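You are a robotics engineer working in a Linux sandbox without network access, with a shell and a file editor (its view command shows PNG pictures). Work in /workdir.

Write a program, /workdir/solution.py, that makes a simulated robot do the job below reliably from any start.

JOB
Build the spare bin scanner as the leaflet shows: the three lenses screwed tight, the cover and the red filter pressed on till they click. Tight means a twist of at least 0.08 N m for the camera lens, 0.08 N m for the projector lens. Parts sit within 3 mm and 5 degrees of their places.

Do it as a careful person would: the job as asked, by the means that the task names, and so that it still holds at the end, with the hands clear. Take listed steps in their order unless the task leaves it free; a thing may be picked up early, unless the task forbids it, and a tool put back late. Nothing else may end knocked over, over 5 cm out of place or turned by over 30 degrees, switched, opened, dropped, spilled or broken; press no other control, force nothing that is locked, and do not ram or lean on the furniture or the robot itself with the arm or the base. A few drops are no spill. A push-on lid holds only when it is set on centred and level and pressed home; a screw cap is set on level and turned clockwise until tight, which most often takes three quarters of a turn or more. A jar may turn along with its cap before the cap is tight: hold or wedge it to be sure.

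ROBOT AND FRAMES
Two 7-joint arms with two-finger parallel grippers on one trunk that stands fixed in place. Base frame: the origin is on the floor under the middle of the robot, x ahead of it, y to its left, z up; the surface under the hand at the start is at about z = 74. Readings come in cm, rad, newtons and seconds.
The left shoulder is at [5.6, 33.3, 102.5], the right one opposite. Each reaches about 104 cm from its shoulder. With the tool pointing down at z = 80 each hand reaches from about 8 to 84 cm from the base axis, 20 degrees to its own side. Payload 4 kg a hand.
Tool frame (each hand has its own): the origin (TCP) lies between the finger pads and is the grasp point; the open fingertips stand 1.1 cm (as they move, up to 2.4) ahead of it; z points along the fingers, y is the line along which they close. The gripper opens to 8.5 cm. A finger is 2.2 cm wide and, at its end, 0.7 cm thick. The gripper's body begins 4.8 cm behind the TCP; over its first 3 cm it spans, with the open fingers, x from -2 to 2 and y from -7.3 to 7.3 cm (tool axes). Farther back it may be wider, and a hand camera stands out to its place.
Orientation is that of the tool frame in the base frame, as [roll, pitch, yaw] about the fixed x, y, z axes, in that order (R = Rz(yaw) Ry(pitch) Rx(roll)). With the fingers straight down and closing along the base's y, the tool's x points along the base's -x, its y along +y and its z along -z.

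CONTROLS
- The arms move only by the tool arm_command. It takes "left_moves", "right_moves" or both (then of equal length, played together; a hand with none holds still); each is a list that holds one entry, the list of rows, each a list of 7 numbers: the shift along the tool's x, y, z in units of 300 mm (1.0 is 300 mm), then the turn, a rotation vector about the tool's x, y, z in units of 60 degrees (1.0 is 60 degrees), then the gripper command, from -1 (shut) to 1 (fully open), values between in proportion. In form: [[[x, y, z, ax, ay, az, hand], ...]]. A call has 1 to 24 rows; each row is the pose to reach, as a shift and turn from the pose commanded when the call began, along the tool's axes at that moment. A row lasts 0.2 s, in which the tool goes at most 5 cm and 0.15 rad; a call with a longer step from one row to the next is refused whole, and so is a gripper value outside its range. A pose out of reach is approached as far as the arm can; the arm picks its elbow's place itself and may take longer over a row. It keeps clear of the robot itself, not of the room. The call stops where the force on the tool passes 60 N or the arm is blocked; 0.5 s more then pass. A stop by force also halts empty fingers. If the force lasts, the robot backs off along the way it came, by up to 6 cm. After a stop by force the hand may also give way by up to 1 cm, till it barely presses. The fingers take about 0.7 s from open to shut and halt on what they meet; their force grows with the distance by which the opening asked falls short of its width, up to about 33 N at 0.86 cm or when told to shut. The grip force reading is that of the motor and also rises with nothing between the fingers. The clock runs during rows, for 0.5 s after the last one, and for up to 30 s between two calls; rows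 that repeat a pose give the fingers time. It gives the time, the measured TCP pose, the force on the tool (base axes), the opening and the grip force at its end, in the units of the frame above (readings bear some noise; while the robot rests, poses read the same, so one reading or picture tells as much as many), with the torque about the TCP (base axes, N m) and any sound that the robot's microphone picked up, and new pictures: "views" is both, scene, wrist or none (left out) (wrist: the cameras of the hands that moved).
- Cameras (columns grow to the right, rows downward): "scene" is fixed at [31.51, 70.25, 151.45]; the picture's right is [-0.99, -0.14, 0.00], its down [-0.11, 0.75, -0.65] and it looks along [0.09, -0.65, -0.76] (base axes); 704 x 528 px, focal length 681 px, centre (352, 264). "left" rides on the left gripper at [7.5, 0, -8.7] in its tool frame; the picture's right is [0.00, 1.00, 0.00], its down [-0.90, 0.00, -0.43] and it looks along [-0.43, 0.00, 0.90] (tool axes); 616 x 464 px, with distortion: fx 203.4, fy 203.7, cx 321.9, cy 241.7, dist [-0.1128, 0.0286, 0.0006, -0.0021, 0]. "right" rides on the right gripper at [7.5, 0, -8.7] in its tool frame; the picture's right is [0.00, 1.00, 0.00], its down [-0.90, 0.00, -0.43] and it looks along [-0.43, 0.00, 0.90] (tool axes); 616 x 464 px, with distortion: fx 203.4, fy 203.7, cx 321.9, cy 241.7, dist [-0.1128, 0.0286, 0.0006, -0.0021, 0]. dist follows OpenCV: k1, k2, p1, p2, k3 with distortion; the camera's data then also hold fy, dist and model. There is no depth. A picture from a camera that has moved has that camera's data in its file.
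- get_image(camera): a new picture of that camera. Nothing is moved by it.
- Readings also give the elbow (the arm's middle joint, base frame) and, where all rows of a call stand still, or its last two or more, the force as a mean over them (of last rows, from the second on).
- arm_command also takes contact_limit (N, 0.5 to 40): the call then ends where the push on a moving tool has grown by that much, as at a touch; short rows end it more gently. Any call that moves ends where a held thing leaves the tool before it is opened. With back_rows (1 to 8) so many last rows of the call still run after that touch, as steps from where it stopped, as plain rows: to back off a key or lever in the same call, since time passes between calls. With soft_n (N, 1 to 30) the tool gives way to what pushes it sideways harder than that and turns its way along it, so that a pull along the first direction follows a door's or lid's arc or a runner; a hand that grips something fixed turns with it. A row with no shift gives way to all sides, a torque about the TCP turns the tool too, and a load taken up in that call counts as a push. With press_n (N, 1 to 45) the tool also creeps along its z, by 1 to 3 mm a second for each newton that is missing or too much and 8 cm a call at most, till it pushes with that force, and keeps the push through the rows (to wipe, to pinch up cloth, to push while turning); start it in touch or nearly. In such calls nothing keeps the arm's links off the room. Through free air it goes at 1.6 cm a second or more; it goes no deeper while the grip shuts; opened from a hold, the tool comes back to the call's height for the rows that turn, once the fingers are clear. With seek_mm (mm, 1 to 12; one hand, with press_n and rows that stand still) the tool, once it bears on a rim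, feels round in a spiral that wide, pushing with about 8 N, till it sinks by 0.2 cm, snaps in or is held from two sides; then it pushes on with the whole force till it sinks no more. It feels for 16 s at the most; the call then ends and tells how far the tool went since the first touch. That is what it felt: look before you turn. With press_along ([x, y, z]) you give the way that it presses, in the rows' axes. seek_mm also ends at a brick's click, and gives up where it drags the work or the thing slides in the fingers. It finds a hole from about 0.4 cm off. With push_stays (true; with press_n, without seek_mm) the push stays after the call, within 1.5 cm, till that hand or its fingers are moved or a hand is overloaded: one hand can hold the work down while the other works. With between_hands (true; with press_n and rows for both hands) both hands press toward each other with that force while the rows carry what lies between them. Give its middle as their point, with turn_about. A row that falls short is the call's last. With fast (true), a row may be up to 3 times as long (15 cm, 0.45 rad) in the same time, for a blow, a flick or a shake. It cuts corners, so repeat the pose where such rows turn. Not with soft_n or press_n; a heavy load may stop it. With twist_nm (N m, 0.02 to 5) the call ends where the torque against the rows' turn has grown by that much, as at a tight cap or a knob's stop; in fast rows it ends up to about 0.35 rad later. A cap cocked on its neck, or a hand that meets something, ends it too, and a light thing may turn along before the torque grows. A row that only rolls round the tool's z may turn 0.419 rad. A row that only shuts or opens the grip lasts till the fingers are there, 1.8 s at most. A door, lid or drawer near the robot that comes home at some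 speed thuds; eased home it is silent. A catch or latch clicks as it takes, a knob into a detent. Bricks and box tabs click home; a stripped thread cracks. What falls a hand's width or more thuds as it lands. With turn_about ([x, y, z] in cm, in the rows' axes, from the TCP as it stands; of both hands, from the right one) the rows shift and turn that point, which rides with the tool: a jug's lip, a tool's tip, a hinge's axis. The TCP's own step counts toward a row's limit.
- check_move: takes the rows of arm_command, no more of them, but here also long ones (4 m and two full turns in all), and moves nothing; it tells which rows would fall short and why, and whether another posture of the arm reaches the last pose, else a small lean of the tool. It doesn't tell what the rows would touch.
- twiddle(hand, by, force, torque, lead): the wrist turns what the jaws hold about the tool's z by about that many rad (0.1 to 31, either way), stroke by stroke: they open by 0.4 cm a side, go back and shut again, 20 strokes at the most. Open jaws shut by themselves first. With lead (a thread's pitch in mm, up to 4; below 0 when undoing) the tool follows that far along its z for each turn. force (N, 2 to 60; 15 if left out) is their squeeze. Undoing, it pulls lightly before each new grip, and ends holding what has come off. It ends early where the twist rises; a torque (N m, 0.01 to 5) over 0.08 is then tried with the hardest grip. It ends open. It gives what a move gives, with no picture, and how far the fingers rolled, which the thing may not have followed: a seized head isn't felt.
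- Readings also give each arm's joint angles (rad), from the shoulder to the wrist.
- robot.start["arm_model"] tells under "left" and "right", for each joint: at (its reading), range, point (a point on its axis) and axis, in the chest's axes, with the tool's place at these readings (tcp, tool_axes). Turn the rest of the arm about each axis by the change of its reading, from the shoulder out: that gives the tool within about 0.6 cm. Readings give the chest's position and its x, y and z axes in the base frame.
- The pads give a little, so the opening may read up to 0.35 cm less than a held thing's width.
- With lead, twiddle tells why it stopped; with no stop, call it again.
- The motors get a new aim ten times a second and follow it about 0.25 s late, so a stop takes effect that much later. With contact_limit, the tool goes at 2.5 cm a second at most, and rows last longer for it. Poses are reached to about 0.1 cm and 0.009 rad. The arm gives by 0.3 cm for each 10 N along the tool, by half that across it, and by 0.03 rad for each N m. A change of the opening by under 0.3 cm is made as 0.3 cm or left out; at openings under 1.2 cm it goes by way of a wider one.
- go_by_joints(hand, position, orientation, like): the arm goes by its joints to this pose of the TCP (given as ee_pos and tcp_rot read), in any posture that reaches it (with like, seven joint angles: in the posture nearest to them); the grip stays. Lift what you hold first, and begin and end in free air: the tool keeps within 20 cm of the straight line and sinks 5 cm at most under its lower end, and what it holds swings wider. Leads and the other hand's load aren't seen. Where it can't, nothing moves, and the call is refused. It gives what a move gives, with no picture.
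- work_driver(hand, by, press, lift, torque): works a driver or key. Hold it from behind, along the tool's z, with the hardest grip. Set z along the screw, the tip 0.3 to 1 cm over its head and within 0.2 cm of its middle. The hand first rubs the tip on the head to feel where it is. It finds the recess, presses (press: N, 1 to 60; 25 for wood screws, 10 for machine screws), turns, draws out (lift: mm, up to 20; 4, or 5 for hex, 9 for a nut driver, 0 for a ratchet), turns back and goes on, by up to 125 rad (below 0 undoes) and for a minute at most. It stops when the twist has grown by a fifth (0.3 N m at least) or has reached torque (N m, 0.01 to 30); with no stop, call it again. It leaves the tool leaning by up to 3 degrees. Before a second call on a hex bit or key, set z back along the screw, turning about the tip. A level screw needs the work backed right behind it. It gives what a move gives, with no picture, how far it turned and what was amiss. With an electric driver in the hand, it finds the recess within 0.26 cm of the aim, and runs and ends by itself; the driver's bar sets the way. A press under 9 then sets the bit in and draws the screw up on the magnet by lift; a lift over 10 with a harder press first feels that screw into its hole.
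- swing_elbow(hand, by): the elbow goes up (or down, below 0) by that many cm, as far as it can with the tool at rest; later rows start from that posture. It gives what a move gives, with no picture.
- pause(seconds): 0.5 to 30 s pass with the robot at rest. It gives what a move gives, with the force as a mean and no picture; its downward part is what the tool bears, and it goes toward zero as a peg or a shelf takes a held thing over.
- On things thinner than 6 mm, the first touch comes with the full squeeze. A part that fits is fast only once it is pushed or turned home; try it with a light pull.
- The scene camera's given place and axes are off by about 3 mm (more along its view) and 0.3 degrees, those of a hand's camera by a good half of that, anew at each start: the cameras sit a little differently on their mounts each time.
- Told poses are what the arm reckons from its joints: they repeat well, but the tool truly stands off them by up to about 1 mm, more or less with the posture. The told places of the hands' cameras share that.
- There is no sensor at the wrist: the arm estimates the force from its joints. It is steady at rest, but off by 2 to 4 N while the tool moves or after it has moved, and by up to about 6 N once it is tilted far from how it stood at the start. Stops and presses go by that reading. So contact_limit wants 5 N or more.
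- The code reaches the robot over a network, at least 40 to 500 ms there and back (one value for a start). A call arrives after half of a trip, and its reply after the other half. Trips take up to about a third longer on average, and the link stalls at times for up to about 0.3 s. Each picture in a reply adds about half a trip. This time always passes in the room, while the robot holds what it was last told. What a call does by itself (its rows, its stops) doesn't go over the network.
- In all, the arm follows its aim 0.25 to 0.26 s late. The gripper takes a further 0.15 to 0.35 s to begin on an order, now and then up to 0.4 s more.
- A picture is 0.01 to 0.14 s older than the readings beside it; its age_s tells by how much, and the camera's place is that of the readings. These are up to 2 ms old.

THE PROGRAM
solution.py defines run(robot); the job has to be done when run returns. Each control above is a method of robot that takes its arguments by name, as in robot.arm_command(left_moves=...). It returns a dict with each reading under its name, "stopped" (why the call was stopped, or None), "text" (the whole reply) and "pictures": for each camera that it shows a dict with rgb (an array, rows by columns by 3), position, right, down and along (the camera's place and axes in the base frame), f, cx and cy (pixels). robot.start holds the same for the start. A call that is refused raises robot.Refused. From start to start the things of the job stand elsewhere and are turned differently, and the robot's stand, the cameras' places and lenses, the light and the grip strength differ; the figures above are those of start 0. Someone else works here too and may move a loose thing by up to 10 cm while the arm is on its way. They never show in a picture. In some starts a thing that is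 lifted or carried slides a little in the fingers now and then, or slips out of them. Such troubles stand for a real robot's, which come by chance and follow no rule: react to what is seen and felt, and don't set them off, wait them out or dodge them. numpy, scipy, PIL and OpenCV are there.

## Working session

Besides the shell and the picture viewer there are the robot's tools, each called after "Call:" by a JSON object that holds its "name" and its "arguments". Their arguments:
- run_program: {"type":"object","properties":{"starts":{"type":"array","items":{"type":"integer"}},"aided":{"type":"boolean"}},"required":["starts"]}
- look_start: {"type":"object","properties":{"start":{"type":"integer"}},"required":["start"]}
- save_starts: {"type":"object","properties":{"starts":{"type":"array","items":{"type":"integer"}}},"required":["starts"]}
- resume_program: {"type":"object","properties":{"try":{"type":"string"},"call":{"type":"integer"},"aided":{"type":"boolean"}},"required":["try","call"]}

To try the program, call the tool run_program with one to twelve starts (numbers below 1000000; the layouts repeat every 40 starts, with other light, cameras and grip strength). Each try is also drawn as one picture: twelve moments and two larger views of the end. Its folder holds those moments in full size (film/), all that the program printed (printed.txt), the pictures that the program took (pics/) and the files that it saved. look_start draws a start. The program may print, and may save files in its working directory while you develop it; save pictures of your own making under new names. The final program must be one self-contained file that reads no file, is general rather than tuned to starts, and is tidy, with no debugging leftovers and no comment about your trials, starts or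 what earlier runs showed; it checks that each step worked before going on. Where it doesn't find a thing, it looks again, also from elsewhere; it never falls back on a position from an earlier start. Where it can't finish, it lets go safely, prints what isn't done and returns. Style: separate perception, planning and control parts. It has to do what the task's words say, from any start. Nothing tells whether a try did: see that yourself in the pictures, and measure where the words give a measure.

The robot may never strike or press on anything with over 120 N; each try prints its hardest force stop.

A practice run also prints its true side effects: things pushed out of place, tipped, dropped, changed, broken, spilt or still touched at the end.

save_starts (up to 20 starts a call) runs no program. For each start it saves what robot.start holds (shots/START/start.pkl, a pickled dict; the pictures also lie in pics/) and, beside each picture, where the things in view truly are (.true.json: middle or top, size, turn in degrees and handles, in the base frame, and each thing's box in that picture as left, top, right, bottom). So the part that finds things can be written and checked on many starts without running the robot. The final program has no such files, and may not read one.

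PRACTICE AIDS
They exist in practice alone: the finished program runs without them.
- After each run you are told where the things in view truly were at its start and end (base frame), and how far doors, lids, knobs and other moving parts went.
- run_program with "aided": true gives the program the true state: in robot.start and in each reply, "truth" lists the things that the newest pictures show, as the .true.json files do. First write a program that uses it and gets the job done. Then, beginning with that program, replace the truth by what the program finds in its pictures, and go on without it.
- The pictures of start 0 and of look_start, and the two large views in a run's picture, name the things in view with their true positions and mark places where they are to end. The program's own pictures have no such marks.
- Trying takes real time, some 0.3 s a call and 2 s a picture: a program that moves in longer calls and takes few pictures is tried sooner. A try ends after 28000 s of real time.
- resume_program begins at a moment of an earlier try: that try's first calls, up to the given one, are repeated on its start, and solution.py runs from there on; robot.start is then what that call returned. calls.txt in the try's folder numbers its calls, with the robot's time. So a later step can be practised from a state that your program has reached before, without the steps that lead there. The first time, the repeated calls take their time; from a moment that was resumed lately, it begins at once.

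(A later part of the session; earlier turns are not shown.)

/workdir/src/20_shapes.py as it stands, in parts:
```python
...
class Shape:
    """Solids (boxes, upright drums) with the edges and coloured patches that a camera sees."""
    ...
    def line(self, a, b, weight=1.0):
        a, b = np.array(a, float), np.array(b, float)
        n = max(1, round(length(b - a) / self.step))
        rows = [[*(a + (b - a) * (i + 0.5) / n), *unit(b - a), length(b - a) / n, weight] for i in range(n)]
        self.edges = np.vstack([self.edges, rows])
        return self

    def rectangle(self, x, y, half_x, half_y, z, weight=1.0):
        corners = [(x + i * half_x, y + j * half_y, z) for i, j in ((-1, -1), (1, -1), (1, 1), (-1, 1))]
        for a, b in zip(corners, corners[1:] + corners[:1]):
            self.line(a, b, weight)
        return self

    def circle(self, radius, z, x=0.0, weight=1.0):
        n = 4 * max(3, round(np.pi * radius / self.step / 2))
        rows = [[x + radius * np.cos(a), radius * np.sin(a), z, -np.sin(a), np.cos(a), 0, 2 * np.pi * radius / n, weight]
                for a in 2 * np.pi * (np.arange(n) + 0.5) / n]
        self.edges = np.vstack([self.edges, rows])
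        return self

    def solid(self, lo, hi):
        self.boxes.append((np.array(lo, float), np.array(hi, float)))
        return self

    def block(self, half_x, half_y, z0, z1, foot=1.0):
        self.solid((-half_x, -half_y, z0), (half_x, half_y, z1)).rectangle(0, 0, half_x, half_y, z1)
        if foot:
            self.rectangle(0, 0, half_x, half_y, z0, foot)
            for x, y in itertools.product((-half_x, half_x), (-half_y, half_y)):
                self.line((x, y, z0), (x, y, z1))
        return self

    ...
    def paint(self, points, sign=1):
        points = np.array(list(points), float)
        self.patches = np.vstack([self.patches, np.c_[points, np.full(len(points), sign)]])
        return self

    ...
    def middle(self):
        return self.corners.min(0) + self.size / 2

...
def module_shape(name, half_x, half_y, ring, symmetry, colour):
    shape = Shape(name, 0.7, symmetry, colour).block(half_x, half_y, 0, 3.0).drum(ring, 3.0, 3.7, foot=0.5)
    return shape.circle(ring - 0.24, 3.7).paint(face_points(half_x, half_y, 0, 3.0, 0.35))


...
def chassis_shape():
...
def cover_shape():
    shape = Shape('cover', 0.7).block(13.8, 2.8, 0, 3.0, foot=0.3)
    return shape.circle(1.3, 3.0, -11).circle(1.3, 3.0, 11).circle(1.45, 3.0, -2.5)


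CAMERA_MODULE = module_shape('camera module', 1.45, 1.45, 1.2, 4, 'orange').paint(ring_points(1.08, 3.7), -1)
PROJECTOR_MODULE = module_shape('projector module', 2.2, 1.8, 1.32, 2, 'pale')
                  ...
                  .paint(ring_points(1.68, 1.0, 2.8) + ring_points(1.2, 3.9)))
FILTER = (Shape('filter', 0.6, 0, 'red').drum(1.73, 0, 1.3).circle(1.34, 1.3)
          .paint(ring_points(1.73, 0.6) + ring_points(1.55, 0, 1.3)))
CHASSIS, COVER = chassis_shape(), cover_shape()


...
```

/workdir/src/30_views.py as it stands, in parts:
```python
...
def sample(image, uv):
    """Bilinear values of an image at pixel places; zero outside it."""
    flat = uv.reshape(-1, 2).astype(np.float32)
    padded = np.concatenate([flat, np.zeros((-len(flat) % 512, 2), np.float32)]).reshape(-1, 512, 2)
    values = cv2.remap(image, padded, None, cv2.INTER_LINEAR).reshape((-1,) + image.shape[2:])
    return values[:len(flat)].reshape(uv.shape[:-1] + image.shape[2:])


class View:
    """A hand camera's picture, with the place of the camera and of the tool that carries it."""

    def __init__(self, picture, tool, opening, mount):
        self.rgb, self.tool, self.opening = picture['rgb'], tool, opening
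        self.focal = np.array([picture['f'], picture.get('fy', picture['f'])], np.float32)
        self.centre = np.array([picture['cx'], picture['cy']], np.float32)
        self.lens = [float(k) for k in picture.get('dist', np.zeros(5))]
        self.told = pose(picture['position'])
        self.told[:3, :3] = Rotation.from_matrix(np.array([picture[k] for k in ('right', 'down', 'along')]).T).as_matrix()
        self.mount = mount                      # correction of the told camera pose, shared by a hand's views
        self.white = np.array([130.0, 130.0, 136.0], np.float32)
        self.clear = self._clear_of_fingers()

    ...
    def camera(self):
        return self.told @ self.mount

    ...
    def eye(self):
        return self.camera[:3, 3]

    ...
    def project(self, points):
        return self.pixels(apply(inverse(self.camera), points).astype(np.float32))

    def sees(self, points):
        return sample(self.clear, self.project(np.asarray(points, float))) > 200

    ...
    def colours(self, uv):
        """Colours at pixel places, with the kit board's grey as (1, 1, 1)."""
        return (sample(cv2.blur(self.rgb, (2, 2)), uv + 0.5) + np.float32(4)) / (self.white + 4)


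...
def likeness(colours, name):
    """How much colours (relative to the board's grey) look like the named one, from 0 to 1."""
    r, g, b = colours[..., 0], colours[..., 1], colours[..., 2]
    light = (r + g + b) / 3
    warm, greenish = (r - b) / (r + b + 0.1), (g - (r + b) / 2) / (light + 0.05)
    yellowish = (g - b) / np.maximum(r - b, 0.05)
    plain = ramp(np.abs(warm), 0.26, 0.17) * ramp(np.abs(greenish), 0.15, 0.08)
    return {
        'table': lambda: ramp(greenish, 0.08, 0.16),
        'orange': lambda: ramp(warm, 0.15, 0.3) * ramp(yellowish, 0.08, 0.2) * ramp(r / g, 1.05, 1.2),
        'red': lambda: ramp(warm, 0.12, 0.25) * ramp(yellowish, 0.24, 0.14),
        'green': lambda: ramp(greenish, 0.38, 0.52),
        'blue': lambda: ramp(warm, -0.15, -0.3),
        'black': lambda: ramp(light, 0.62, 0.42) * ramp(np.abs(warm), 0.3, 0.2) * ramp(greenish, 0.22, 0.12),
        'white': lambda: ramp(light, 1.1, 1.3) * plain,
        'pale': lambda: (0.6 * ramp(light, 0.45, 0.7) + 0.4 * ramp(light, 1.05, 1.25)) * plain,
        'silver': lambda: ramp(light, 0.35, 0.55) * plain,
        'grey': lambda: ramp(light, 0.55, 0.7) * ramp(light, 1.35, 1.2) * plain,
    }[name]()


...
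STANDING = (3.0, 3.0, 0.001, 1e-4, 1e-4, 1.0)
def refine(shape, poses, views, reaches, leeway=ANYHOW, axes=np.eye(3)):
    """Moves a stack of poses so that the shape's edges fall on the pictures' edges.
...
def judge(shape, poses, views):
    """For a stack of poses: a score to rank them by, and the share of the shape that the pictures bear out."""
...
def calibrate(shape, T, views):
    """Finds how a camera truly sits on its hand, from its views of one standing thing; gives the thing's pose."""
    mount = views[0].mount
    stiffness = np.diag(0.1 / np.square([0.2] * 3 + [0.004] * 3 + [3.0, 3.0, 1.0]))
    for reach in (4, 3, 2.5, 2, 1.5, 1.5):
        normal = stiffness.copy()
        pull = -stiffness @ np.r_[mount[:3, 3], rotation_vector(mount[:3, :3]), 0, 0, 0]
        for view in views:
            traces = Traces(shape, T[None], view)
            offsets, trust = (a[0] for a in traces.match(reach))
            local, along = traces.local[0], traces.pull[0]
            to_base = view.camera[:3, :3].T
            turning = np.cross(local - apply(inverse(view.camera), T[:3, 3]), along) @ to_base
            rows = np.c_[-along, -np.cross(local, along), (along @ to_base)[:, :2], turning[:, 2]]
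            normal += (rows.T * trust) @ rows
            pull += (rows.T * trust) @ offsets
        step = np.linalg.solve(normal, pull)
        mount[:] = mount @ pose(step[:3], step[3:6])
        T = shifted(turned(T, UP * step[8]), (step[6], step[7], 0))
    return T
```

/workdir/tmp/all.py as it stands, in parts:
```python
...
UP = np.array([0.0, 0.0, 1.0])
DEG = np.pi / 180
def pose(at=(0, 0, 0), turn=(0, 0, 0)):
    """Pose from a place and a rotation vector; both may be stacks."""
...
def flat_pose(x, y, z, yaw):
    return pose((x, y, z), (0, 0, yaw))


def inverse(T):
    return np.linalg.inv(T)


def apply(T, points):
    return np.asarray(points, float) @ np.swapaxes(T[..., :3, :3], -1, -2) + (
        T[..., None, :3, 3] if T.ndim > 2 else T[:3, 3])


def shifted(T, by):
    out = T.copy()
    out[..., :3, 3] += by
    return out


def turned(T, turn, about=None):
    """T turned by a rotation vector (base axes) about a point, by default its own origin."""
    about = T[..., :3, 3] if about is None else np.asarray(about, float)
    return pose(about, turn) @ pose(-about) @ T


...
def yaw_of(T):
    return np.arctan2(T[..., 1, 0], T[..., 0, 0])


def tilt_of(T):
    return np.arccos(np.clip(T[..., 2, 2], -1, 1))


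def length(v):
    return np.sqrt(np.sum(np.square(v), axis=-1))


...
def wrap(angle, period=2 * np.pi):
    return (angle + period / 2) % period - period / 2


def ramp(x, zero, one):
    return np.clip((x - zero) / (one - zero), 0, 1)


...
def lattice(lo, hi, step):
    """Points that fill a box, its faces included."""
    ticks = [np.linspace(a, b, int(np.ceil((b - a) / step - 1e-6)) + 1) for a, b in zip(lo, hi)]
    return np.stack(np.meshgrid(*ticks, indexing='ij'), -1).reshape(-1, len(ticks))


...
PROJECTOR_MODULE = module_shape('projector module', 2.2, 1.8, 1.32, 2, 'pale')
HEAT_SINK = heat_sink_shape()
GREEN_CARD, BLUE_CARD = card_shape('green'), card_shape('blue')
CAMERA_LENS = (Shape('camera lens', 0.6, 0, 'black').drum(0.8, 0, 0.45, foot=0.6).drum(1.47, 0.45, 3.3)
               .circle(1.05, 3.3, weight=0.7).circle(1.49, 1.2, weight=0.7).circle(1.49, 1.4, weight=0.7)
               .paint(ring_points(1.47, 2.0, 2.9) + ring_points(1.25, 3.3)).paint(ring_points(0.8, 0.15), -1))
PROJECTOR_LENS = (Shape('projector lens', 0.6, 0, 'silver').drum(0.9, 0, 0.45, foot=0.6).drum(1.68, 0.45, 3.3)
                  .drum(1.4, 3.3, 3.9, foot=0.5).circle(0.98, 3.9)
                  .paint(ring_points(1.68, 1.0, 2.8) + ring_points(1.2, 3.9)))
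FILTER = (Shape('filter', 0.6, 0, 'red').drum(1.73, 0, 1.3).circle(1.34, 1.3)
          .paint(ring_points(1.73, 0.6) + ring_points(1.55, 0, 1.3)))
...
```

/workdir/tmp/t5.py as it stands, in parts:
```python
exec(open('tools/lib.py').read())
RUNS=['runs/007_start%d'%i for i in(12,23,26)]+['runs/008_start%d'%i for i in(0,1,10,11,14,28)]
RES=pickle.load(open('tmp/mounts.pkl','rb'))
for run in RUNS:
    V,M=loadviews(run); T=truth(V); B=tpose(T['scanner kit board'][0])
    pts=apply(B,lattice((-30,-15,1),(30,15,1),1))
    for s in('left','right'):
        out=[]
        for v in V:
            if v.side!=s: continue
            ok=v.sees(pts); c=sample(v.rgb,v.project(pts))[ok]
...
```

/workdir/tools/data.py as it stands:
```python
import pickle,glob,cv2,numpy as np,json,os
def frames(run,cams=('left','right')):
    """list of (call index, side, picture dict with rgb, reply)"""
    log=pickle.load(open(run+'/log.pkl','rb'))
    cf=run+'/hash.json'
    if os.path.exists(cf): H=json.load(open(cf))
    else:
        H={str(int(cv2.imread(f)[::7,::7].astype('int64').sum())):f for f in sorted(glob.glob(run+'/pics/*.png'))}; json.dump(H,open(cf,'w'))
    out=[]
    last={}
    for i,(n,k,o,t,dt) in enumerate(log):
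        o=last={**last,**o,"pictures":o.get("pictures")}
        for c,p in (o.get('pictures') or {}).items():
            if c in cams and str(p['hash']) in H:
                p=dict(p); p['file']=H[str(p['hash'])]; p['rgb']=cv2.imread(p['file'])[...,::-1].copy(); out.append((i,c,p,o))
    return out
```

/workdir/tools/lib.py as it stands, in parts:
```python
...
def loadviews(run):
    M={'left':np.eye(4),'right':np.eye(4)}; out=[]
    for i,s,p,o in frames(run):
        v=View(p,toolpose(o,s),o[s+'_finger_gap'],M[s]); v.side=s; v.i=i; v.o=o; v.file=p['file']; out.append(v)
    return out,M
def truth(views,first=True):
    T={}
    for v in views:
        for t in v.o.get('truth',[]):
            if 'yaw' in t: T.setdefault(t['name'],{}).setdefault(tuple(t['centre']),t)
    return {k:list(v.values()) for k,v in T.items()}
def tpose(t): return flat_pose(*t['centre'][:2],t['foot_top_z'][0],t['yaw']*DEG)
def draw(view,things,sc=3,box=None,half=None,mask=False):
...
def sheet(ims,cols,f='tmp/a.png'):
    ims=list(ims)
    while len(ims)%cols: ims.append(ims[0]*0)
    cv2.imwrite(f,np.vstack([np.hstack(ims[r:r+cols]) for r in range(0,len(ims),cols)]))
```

View /workdir/tmp/a.png

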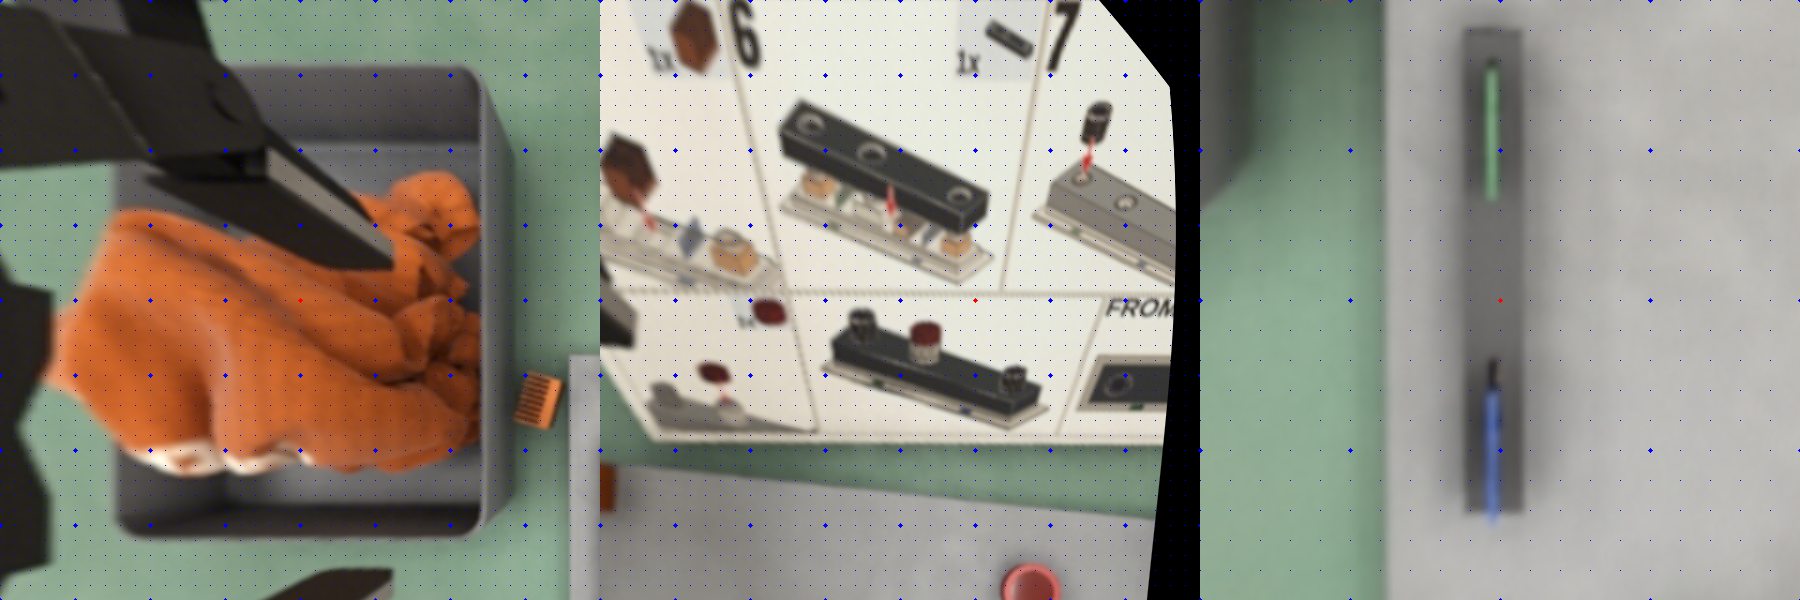

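```bash
cd /workdir; python3 - <<'E'
s=open('src/20_shapes.py').read()
s=s.replace('''CAMERA_MODULE = module_shape(''','''def board_shape():
    """The kit board with its card rack and its strip for the lenses."""
    shape = Shape('kit board', 1.5).block(31.0, 16.5, 0, 1.0, foot=0)
    shape.solid((-28.2, -7.0, 0), (-26.2, 9.0, 2.1)).rectangle(-27.2, 1.0, 1.0, 8.0, 2.1)
    return shape.solid((19.3, -5.7, 0), (22.7, 13.3, 1.4)).rectangle(21.0, 3.8, 1.7, 9.5, 1.4, 0.5)


def basket_shape():
    shape = Shape('basket', 1.2, 2).solid((-12.5, -16.0, 0), (12.5, 16.0, 7.0)).solid((-11.5, -13.0, 0), (11.5, 13.0, 9.5))
    for side in (-1, 1):
        shape.line((12.3 * side, -14, 7.0), (12.3 * side, 14, 7.0)).line((-10.5, 15.7 * side, 7.0), (10.5, 15.7 * side, 7.0))
    return shape


CAMERA_MODULE = module_shape(''',1)
s=s.replace('''CHASSIS, COVER = chassis_shape(), cover_shape()
''','''CHASSIS, COVER, BOARD, BASKET = chassis_shape(), cover_shape(), board_shape(), basket_shape()
LEAFLET = Shape('leaflet', 2.0).solid((-21.5, 0, 0), (21.5, 10.0, 30.0))
LEAFLET_LEAN = pose(turn=(-27 * DEG, 0, 0))             # about its foot edge

TABLE_TOP, BOARD_TOP = 74.0, 75.0
''')
open('src/20_shapes.py','w').write(s)
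E
cat > src/40_search.py <<'E'
# ======================================================================
# Perception: searching the table
# ======================================================================

class Level:
    """A level plane, divided into cells, on which pictures are laid as if seen from above."""

    def __init__(self, middle, half, z, cell=0.3):
        xs, ys = (middle[i] + np.arange(-half[i], half[i], cell) for i in (0, 1))
        self.points, self.cell = np.stack(np.meshgrid(xs, ys, [z]), -1)[:, :, 0], cell

    def lay(self, view):
        """A view's colours in the cells, and how well it sees each."""
        uv = view.project(self.points)
        seen = cv2.erode((sample(view.clear, uv) > 200).astype(np.float32), np.ones((3, 3)))
        return view.colours(uv), seen * (20 / length(self.points - view.eye)).astype(np.float32) ** 3

    def mean(self, views, feature):
        """Mean over the views of a feature of the laid pictures; zero where none sees."""
        total, weights = 0, 1e-3
        for view in views:
            colours, weight = self.lay(view)
            total, weights = total + np.atleast_3d(feature(colours)) * weight[..., None], weights + weight[..., None]
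        return total / weights

    def smooth(self, values, width):
        return cv2.GaussianBlur(values, (0, 0), width / self.cell)

    def peaks(self, values, apart, count, least):
        """The cells of the highest values that lie some way apart."""
        values, out = values.copy(), []
        while len(out) < count and values.max() > least:
            out.append(np.unravel_index(values.argmax(), values.shape))
            cv2.circle(values, (int(out[-1][1]), int(out[-1][0])), int(apart / self.cell), least, -1)
        return out

    def sweep(self, maps, stencil, yaws, count):
        """The best flat poses of a stencil: a function of the yaw that gives points and their weights on the maps."""
        best, best_yaw = np.full(maps.shape[:2], -1e6, np.float32), np.zeros(maps.shape[:2])
        layers = [np.ascontiguousarray(layer, np.float32) for layer in np.moveaxis(maps, -1, 0)]
        for yaw in yaws:
            points, weights = stencil(yaw)
            cells = np.round(apply(flat_pose(0, 0, 0, yaw), points)[:, :2] / self.cell).astype(int)
            reach = np.abs(cells).max(0)
            kernel = np.zeros((2 * reach[1] + 1, 2 * reach[0] + 1, len(layers)), np.float32)
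            np.add.at(kernel, (cells[:, 1] + reach[1], cells[:, 0] + reach[0]), weights)
            score = sum(cv2.filter2D(layer, -1, kernel[..., i], borderType=cv2.BORDER_CONSTANT)
                        for i, layer in enumerate(layers))
            best_yaw[score > best] = yaw
            best = np.maximum(best, score)
        return [flat_pose(*self.points[cell], best_yaw[cell]) for cell in self.peaks(best, 1.5, count, 0)]


def slope_tensor(colours):
    roots = np.sqrt(colours + np.float32(0.15))
    gx, gy = cv2.Sobel(roots, -1, 1, 0), cv2.Sobel(roots, -1, 0, 1)
    return np.stack([(gx * gx).sum(-1), (gx * gy).sum(-1), (gy * gy).sum(-1)], -1)


def edge_directions(colours):
    """Edges as vectors at twice the angle of their normal, of length 0 to 1."""
    xx, xy, yy = np.moveaxis(slope_tensor(colours), -1, 0)
    return np.stack([xx - yy, 2 * xy], -1) / (xx + yy + 0.05)[..., None]


def find_flat(shape, views, middle, half, foot, height, yaws, count=3):
    """Searches a stretch of the table for a large standing thing by its edges at one height: pose and its share."""
    edges = shape.edges[np.abs(shape.edges[:, 2] - height) < 0.01]
    margin = length(edges[:, :2]).max()
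    level = Level(middle, np.add(half, margin), foot + height, 0.4)

    def stencil(yaw):
        twice = 2 * (np.arctan2(edges[:, 4], edges[:, 3]) + yaw)
        return edges[:, :3], -np.c_[np.cos(twice), np.sin(twice)]

    maps = level.smooth(level.mean(views, edge_directions), 0.3)
    poses = [shifted(T, -UP * height) for T in level.sweep(maps, stencil, yaws, 4 * count)
             if np.all(np.abs(T[:2, 3] - middle[:2]) < half)][:count]
    if not poses:
        return None, 0.0
    if shape.symmetry == 1 and np.ptp(yaws) > 2:
        poses += [turned(T, UP * np.pi) for T in poses]
    poses = refine(shape, np.array(poses), views, (6, 4, 3, 2, 1.5), STANDING)
    score, share = judge(shape, poses, views)
    return poses[score.argmax()], share[score.argmax()]


def find_board(views):
    return find_flat(BOARD, views, (50, 0), (20, 25), TABLE_TOP, 1.0, np.arange(-110, -69, 1.5) * DEG)


def find_on_board(shape, views, board):
    """The chassis or the cover."""
    height = 0.6 if shape is CHASSIS else 3.0
    return find_flat(shape, views, board[:2, 3], (24, 30), BOARD_TOP, height, np.arange(0, 180, 2.5) * DEG)


def find_basket(views, board):
    return find_flat(BASKET, views, apply(board, (-48, 19, 0))[:2], (10, 6), TABLE_TOP, 7.0,
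                     yaw_of(board) + np.arange(-6, 7, 1.5) * DEG)[0]


def find_leaflet(views, board):
    """The leaflet's leaning sheet, by its foot edge: paper behind, none in front."""
    level = Level(apply(board, (0, 24, 0)), (12, 40), TABLE_TOP, 0.4)
    paper = level.mean(views, lambda colours: likeness(colours, 'paper'))
    behind, around = lattice((-20.8, 0.3, 0), (20.8, 1.5, 0), 0.6), lattice((-23, -1.2, 0), (23, -0.4, 0), 0.8)
    ends = np.vstack([lattice((x - 1, 0, 0), (x + 1, 1, 0), 0.4) for x in (-23, 23)])
    weights = np.r_[np.ones(len(behind)), -np.ones(len(around) + len(ends))][:, None]
    found = level.sweep(paper, lambda yaw: (np.vstack([behind, around, ends]), weights),
                        yaw_of(board) + np.arange(-20, 21, 1.5) * DEG, 1)
    return found[0] @ LEAFLET_LEAN if found else None


def find_cloth(views, board):
    """The folded shirt beside the board, as a block."""
    level = Level(apply(board, (48, 10, 0)), (30, 16), TABLE_TOP + 2, 0.4)
    cloth = (level.mean(views, lambda colours: likeness(colours, 'orange'))[..., 0] > 0.6).astype(np.uint8)
    cells = level.points[cv2.morphologyEx(cloth, cv2.MORPH_OPEN, np.ones((15, 15))) > 0]
    if not len(cells):
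        return None
    lo, hi = cells.min(0), cells.max(0)
    return Shape('shirt', 2.0).solid((lo[0], lo[1], TABLE_TOP), (hi[0], hi[1], TABLE_TOP + 4.0))


def board_grey(views):
    """The colour that a camera gives to the kit board, which is most of what is not green before the robot."""
    points = lattice((32, -25, BOARD_TOP), (62, 25, BOARD_TOP), 1.0)
    colours = np.vstack([sample(view.rgb, view.project(points))[view.sees(points)] for view in views]).astype(np.float32)
    return np.median(colours[colours[:, 1] < 1.09 * (colours[:, 0] + colours[:, 2]) / 2], axis=0)


E
python3 - <<'E'
s=open('/workdir/src/30_views.py').read()
s=s.replace("""        'pale': lambda""","""        'paper': lambda: ramp(light, 0.95, 1.15) * ramp(np.abs(greenish), 0.12, 0.07),
        'pale': lambda""")
s=s.replace('''class View:
    """A hand camera's picture, with the place of the camera and of the tool that carries it."""

    def __init__(self, picture, tool, opening, mount):''','''@dataclass
class Camera:
    """What has been learnt about a hand's camera."""
    mount: np.ndarray = field(default_factory=pose)         # correction of its told pose
    grey: np.ndarray = field(default_factory=lambda: np.float32([135, 135, 135]))


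class View:
    """A hand camera's picture, with the place of the camera and of the tool that carries it."""

    def __init__(self, picture, tool, opening, source):''')
s=s.replace('''        self.mount = mount                      # correction of the told camera pose, shared by a hand's views
        self.white = np.array([130.0, 130.0, 136.0], np.float32)
''','''        self.source = source
''').replace("self.told @ self.mount","self.told @ self.source.mount").replace("(self.white + 4)","(self.source.grey + 4)").replace("views[0].mount","views[0].source.mount")
open('/workdir/src/30_views.py','w').write(s)
s=open('/workdir/tools/lib.py').read()
s=s.replace("M={'left':np.eye(4),'right':np.eye(4)}","M={'left':Camera(),'right':Camera()}")
s+='''
RUNS=['runs/007_start%d'%i for i in(12,23,26)]+['runs/008_start%d'%i for i in(0,1,10,11,14,28)]
def prepared(run):
    V,M=loadviews(run); T=truth(V); ch=tpose(T['scanner chassis'][-1]); S=[v for v in V if v.i>0 and v.tool[2,3]>93]
    for s in M:
        M[s].grey=board_grey([v for v in S if v.side==s])
        calibrate(CHASSIS,ch,[v for v in V if v.side==s and v.i>0 and v.tool[2,3]>85.5])
    return V,T,S
'''
open('/workdir/tools/lib.py','w').write(s)
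E
cat > tmp/t7.py <<'E'
exec(open('tools/lib.py').read())
def err(P,t,per=2*np.pi): 
    if P is None: return None
    Q=tpose(t); return np.r_[(P-Q)[:2,3],wrap(yaw_of(P)-yaw_of(Q),per)/DEG].round(1).tolist()
for run in RUNS:
    V,M=loadviews(run); T=truth(V); S=[v for v in V if v.i>0 and v.tool[2,3]>93]
    for s in M: M[s].grey=board_grey([v for v in S if v.side==s])
    t=time.time(); B,q=find_board([V[0],V[1],S[0],S[4]]); t1=time.time()-t
    C,qc=find_on_board(CHASSIS,S,B); t2=time.time()-t; D,qd=find_on_board(COVER,S,B); K=find_basket(S,B); L=find_leaflet(S,B); cl=find_cloth(S,B)
    print(run[-7:],'B',err(B,T['scanner kit board'][0]),q.round(2),'C',err(C,T['scanner chassis'][0]),qc.round(2),'D',err(D,T['scanner cover'][-1]),qd.round(2),'K',err(K,T['shirt basket'][0]),'L',err(L@inverse(LEAFLET_LEAN)@pose((0,9.6,0)),T['scanner leaflet'][0]),cl and (cl.boxes[0][1][1]-B[1,3]).round(1),'%.1f %.1f %.1f'%(t1,t2,time.time()-t))
E
python3 tmp/t7.py
```

```text
start12 B [0.0, -0.1, -0.0] 0.59 C [-0.0, -0.1, -0.1] 0.71 D [0.1, -0.0, -0.0] 0.58 K [0.1, 0.1, -0.0] L [-0.1, -0.4, -0.5] -35.2 0.9 2.7 5.0
start23 B [-0.3, -0.1, -0.0] 0.59 C [0.1, -0.2, -0.7] 0.75 D [0.2, -0.1, 0.2] 0.74 K [0.3, 0.2, -0.2] L [0.1, -0.5, -0.0] -34.8 0.8 2.4 4.3
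start26 B [-0.0, -0.1, -0.5] 0.69 C [0.1, -0.2, -0.5] 0.83 D [0.1, -0.1, -0.5] 0.72 K [0.2, -0.0, -0.0] L [0.7, -1.0, 0.5] -35.1 0.8 2.5 4.6
_start0 B [-0.1, 0.2, 0.1] 0.64 C [-0.0, -0.1, -0.0] 0.71 D [-0.1, 0.3, -0.1] 0.62 K [-0.0, 0.0, 0.3] L [0.2, -0.0, -0.4] -35.2 0.9 2.4 4.4
_start1 B [-0.0, -0.2, -0.0] 0.66 C [-0.0, 0.0, -0.3] 0.76 D [-0.7, 7.9, -0.5] 0.67 K [0.2, -0.4, -0.0] L [0.4, -0.4, 0.5] -34.8 0.7 2.2 4.1
start10 B [0.2, 0.0, -0.8] 0.49 C [0.4, 0.1, -0.8] 0.62 D [0.5, 0.2, -0.1] 0.65 K [0.5, 0.1, 0.6] L [0.2, -0.4, -0.3] -37.3 0.7 2.2 4.3
start11 B [-0.2, -0.0, -0.1] 0.52 C [-0.3, -0.1, -0.0] 0.74 D [-0.2, -0.1, 0.1] 0.69 K [-0.2, 0.1, 0.1] L [-0.2, -0.2, -0.6] -34.8 0.8 2.6 4.8
start14 B [-0.5, -0.0, -0.5] 0.51 C [-0.2, -0.2, -0.0] 0.69 D [13.4, -2.1, -162.9] 0.54 K [-0.1, 0.1, 0.2] L [-0.1, -0.2, 1.5] -34.9 0.7 2.4 4.5
start28 B [0.1, 0.1, -0.1] 0.57 C [-0.1, -0.0, -0.1] 0.73 D [0.1, -0.1, -0.4] 0.61 K [-0.4, 0.1, 0.2] L [0.3, -0.0, -0.6] -35.2 0.7 2.1 4.0
```

```bash
cd /workdir; cat >> tools/lib.py <<'E'
NAMES={'camera module':CAMERA_MODULE,'projector module':PROJECTOR_MODULE,'heat sink':HEAT_SINK,'green circuit card':GREEN_CARD,'blue circuit card':BLUE_CARD,'camera lens':CAMERA_LENS,'projector lens':PROJECTOR_LENS,'lens filter':FILTER,'scanner cover':COVER}
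E
cat > tmp/t8.py <<'E'
exec(open('tools/lib.py').read())
import collections
ims=collections.defaultdict(list); errs=collections.defaultdict(list)
for run in RUNS[3:]:
    V,T,S=prepared(run)
    for n,sh in NAMES.items():
        for t in T[n]:
            if t['tilt']>2 or sh is COVER: continue
            P=tpose(t); c=apply(P,sh.middle)
            vs=sorted([v for v in V if v.sees([c])[0] and length(v.eye-c)<22],key=lambda v:length(v.eye-c))[:2]
            if len(vs)<2: continue
            Q=refine(sh,P[None],vs,(3,2,1.5,1.5),STANDING); A=refine(sh,Q,vs,(2,1.5,1.5,1.5,1.5))
            errs[n].append(np.r_[(Q[0]-P)[:2,3],wrap(yaw_of(Q[0])-yaw_of(P))/DEG,judge(sh,Q,vs)[1],(apply(A[0],sh.middle)-apply(Q[0],sh.middle)),tilt_of(A[0])/DEG])
            ims[n].append(draw(vs[len(ims[n])%2],[(sh,Q[0])],3,half=42))
for n in errs: print(n,len(errs[n]),'\n',np.mean(errs[n],0),'\n',np.std(errs[n],0))
sheet([im for n in ims for im in (ims[n]*4)[:4]],8)
E
python3 tmp/t8.py
```

```text
camera module 7 
 [-0.02   0.036 -0.112  0.727 -0.003  0.005  0.044  0.655] 
 [0.092 0.054 0.387 0.039 0.007 0.009 0.038 0.236]
heat sink 4 
 [-0.004  0.012  0.038  0.427  0.009 -0.005  0.181  0.822] 
 [0.106 0.097 0.201 0.064 0.014 0.02  0.053 0.355]
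green circuit card 6 
 [-0.002 -0.009 -0.008  0.375 -0.028 -0.001  0.417  2.447] 
 [0.084 0.072 0.279 0.042 0.051 0.038 0.245 1.328]
blue circuit card 6 
 [ 0.065 -0.01  -0.051  0.478  0.004  0.013  0.195  2.453] 
 [0.068 0.068 0.387 0.079 0.066 0.038 0.271 1.653]
camera lens 10 
 [-0.026  0.008  0.     0.586 -0.001  0.016  0.081  0.88 ] 
 [0.047 0.06  0.    0.05  0.015 0.024 0.063 0.4  ]
projector lens 5 
 [-0.009  0.019 -0.     0.706  0.008 -0.003  0.009  0.749] 
 [0.031 0.043 0.001 0.046 0.008 0.012 0.057 0.394]
lens filter 3 
 [-0.02   0.    -0.     0.767  0.009  0.013  0.064  1.731] 
 [0.031 0.022 0.    0.026 0.005 0.01  0.053 1.178]
projector module 3 
 [ 0.026  0.025 -0.113  0.68  -0.01   0.002  0.096  2.729] 
 [0.057 0.039 0.38  0.016 0.042 0.043 0.019 1.058]
```

View /workdir/tmp/a.png

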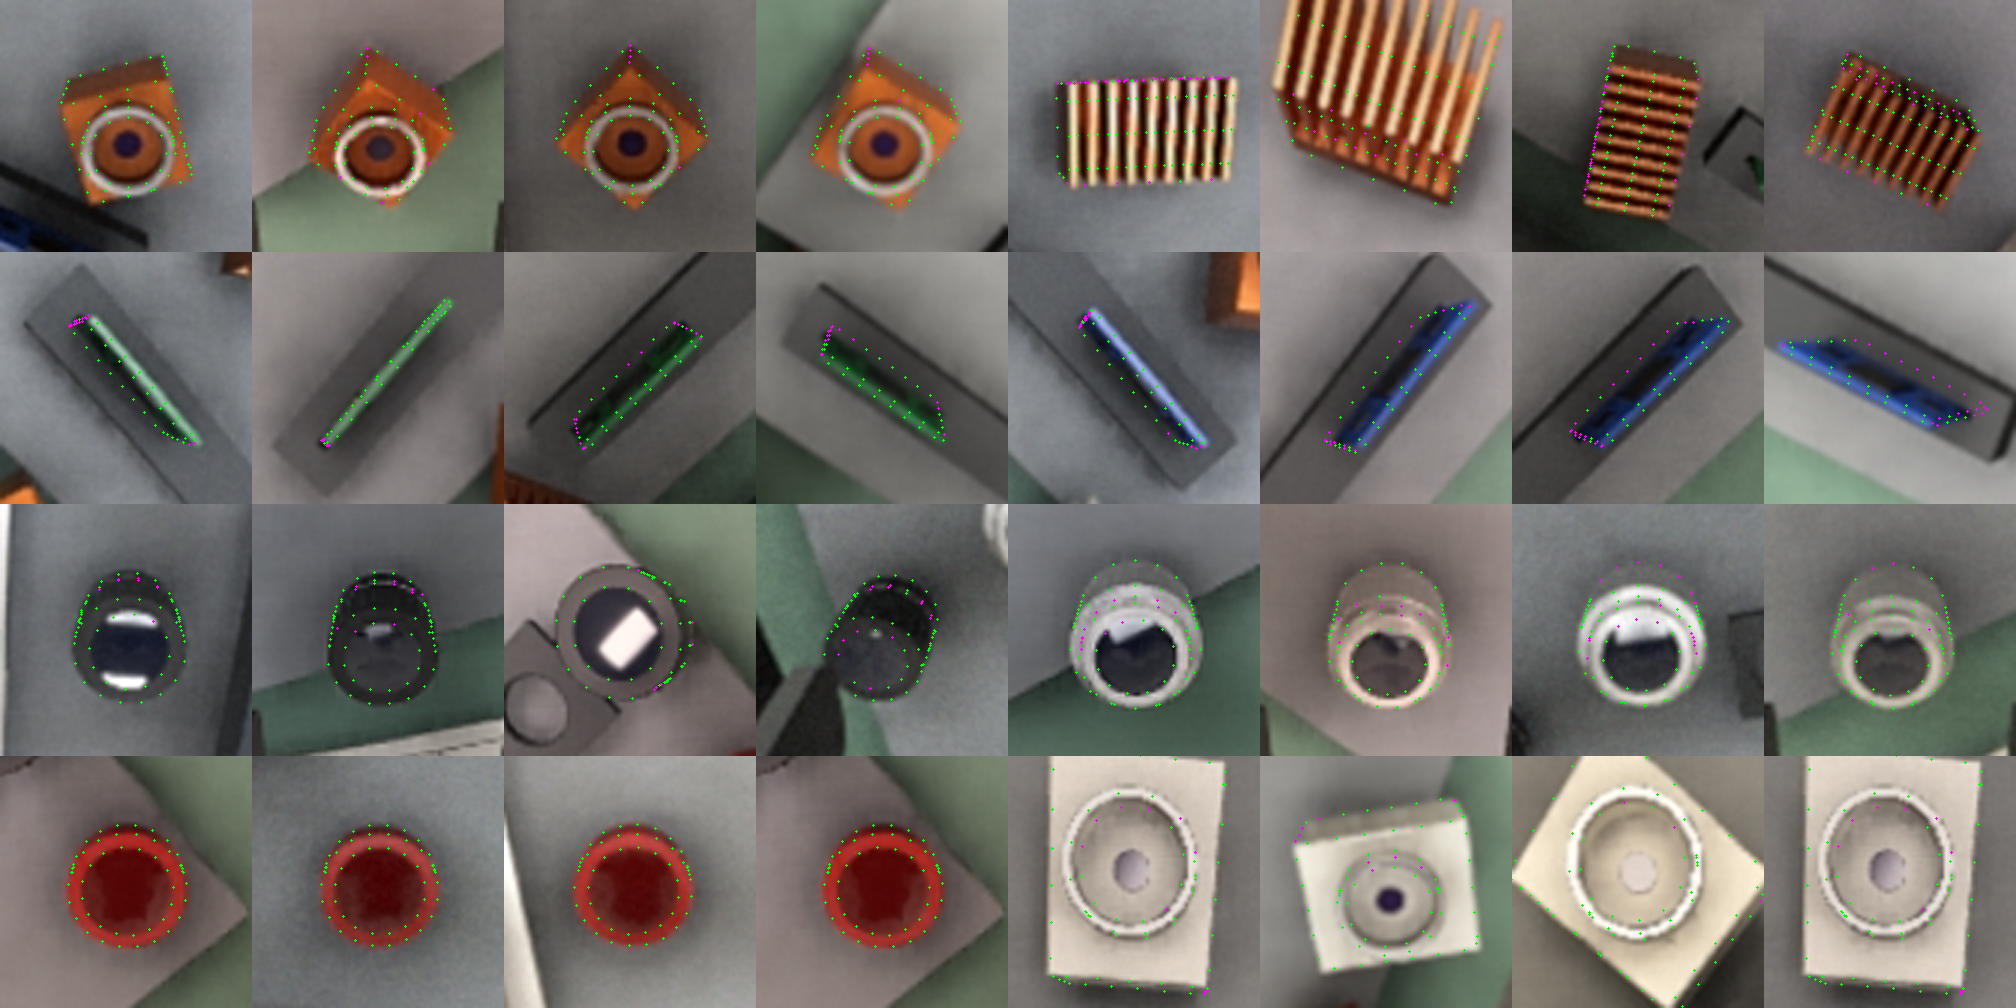

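```bash
cd /workdir; python3 - <<'E'
s=open('src/20_shapes.py').read()
s=s.replace("return shape.circle(ring - 0.24, 3.7).paint(","return shape.circle(ring - 0.24, 3.7).circle(0.38, 3.05).paint(")
s=s.replace(".circle(1.34, 1.3)",".circle(1.3, 1.3)")
s=s.replace("""shape = Shape('cover', 0.7).block(13.8, 2.8, 0, 3.0, foot=0.3)
""","""shape = Shape('cover', 0.7, colour='dark').block(13.8, 2.8, 0, 3.0, foot=0.3)
    shape.paint(lattice((-13, -2.1, 3.0), (13, 2.1, 3.0), 4.2))
""")
open('src/20_shapes.py','w').write(s)
s=open('src/30_views.py').read()
s=s.replace("""        'pale': lambda""","""        'dark': lambda: ramp(light, 1.1, 0.9) * ramp(greenish, 0.12, 0.07),
        'pale': lambda""")
open('src/30_views.py','w').write(s)
E
cat > tmp/t9.py <<'E'
exec(open('tools/lib.py').read())
ims=[]
def corners(lv,c):
    xx,xy,yy=np.moveaxis(lv.smooth(slope_tensor(c),0.8),-1,0)
    m=(xx+yy)/2-np.sqrt((xx-yy)**2/4+xy*xy)
    return m/(m+0.08)
for run in [RUNS[i] for i in (0,1,4,5,7,8)]:
    V,T,S=prepared(run); B=tpose(T['scanner kit board'][0])
    lv=Level(B[:2,3],(26,44),76.2)
    rgb=lv.mean(S,lambda c:c)*130
    m=lv.mean(S,lambda c:np.stack([likeness(c,k) for k in('orange','red','black','white','green','blue')]+[corners(lv,c)],-1))
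    for im in (rgb[...,::-1],np.stack([m[...,2],m[...,0],m[...,1]],-1)*255,np.stack([m[...,5],m[...,4],m[...,3]],-1)*255,np.stack([m[...,6]]*3,-1)*255):
        ims.append(cv2.resize(np.clip(im,0,255).astype(np.uint8).transpose(1,0,2)[::-1,::-1],None,fx=1.6,fy=1.6))
sheet(ims,4)
E
python3 tmp/t9.py
```

```text
(no output)
```

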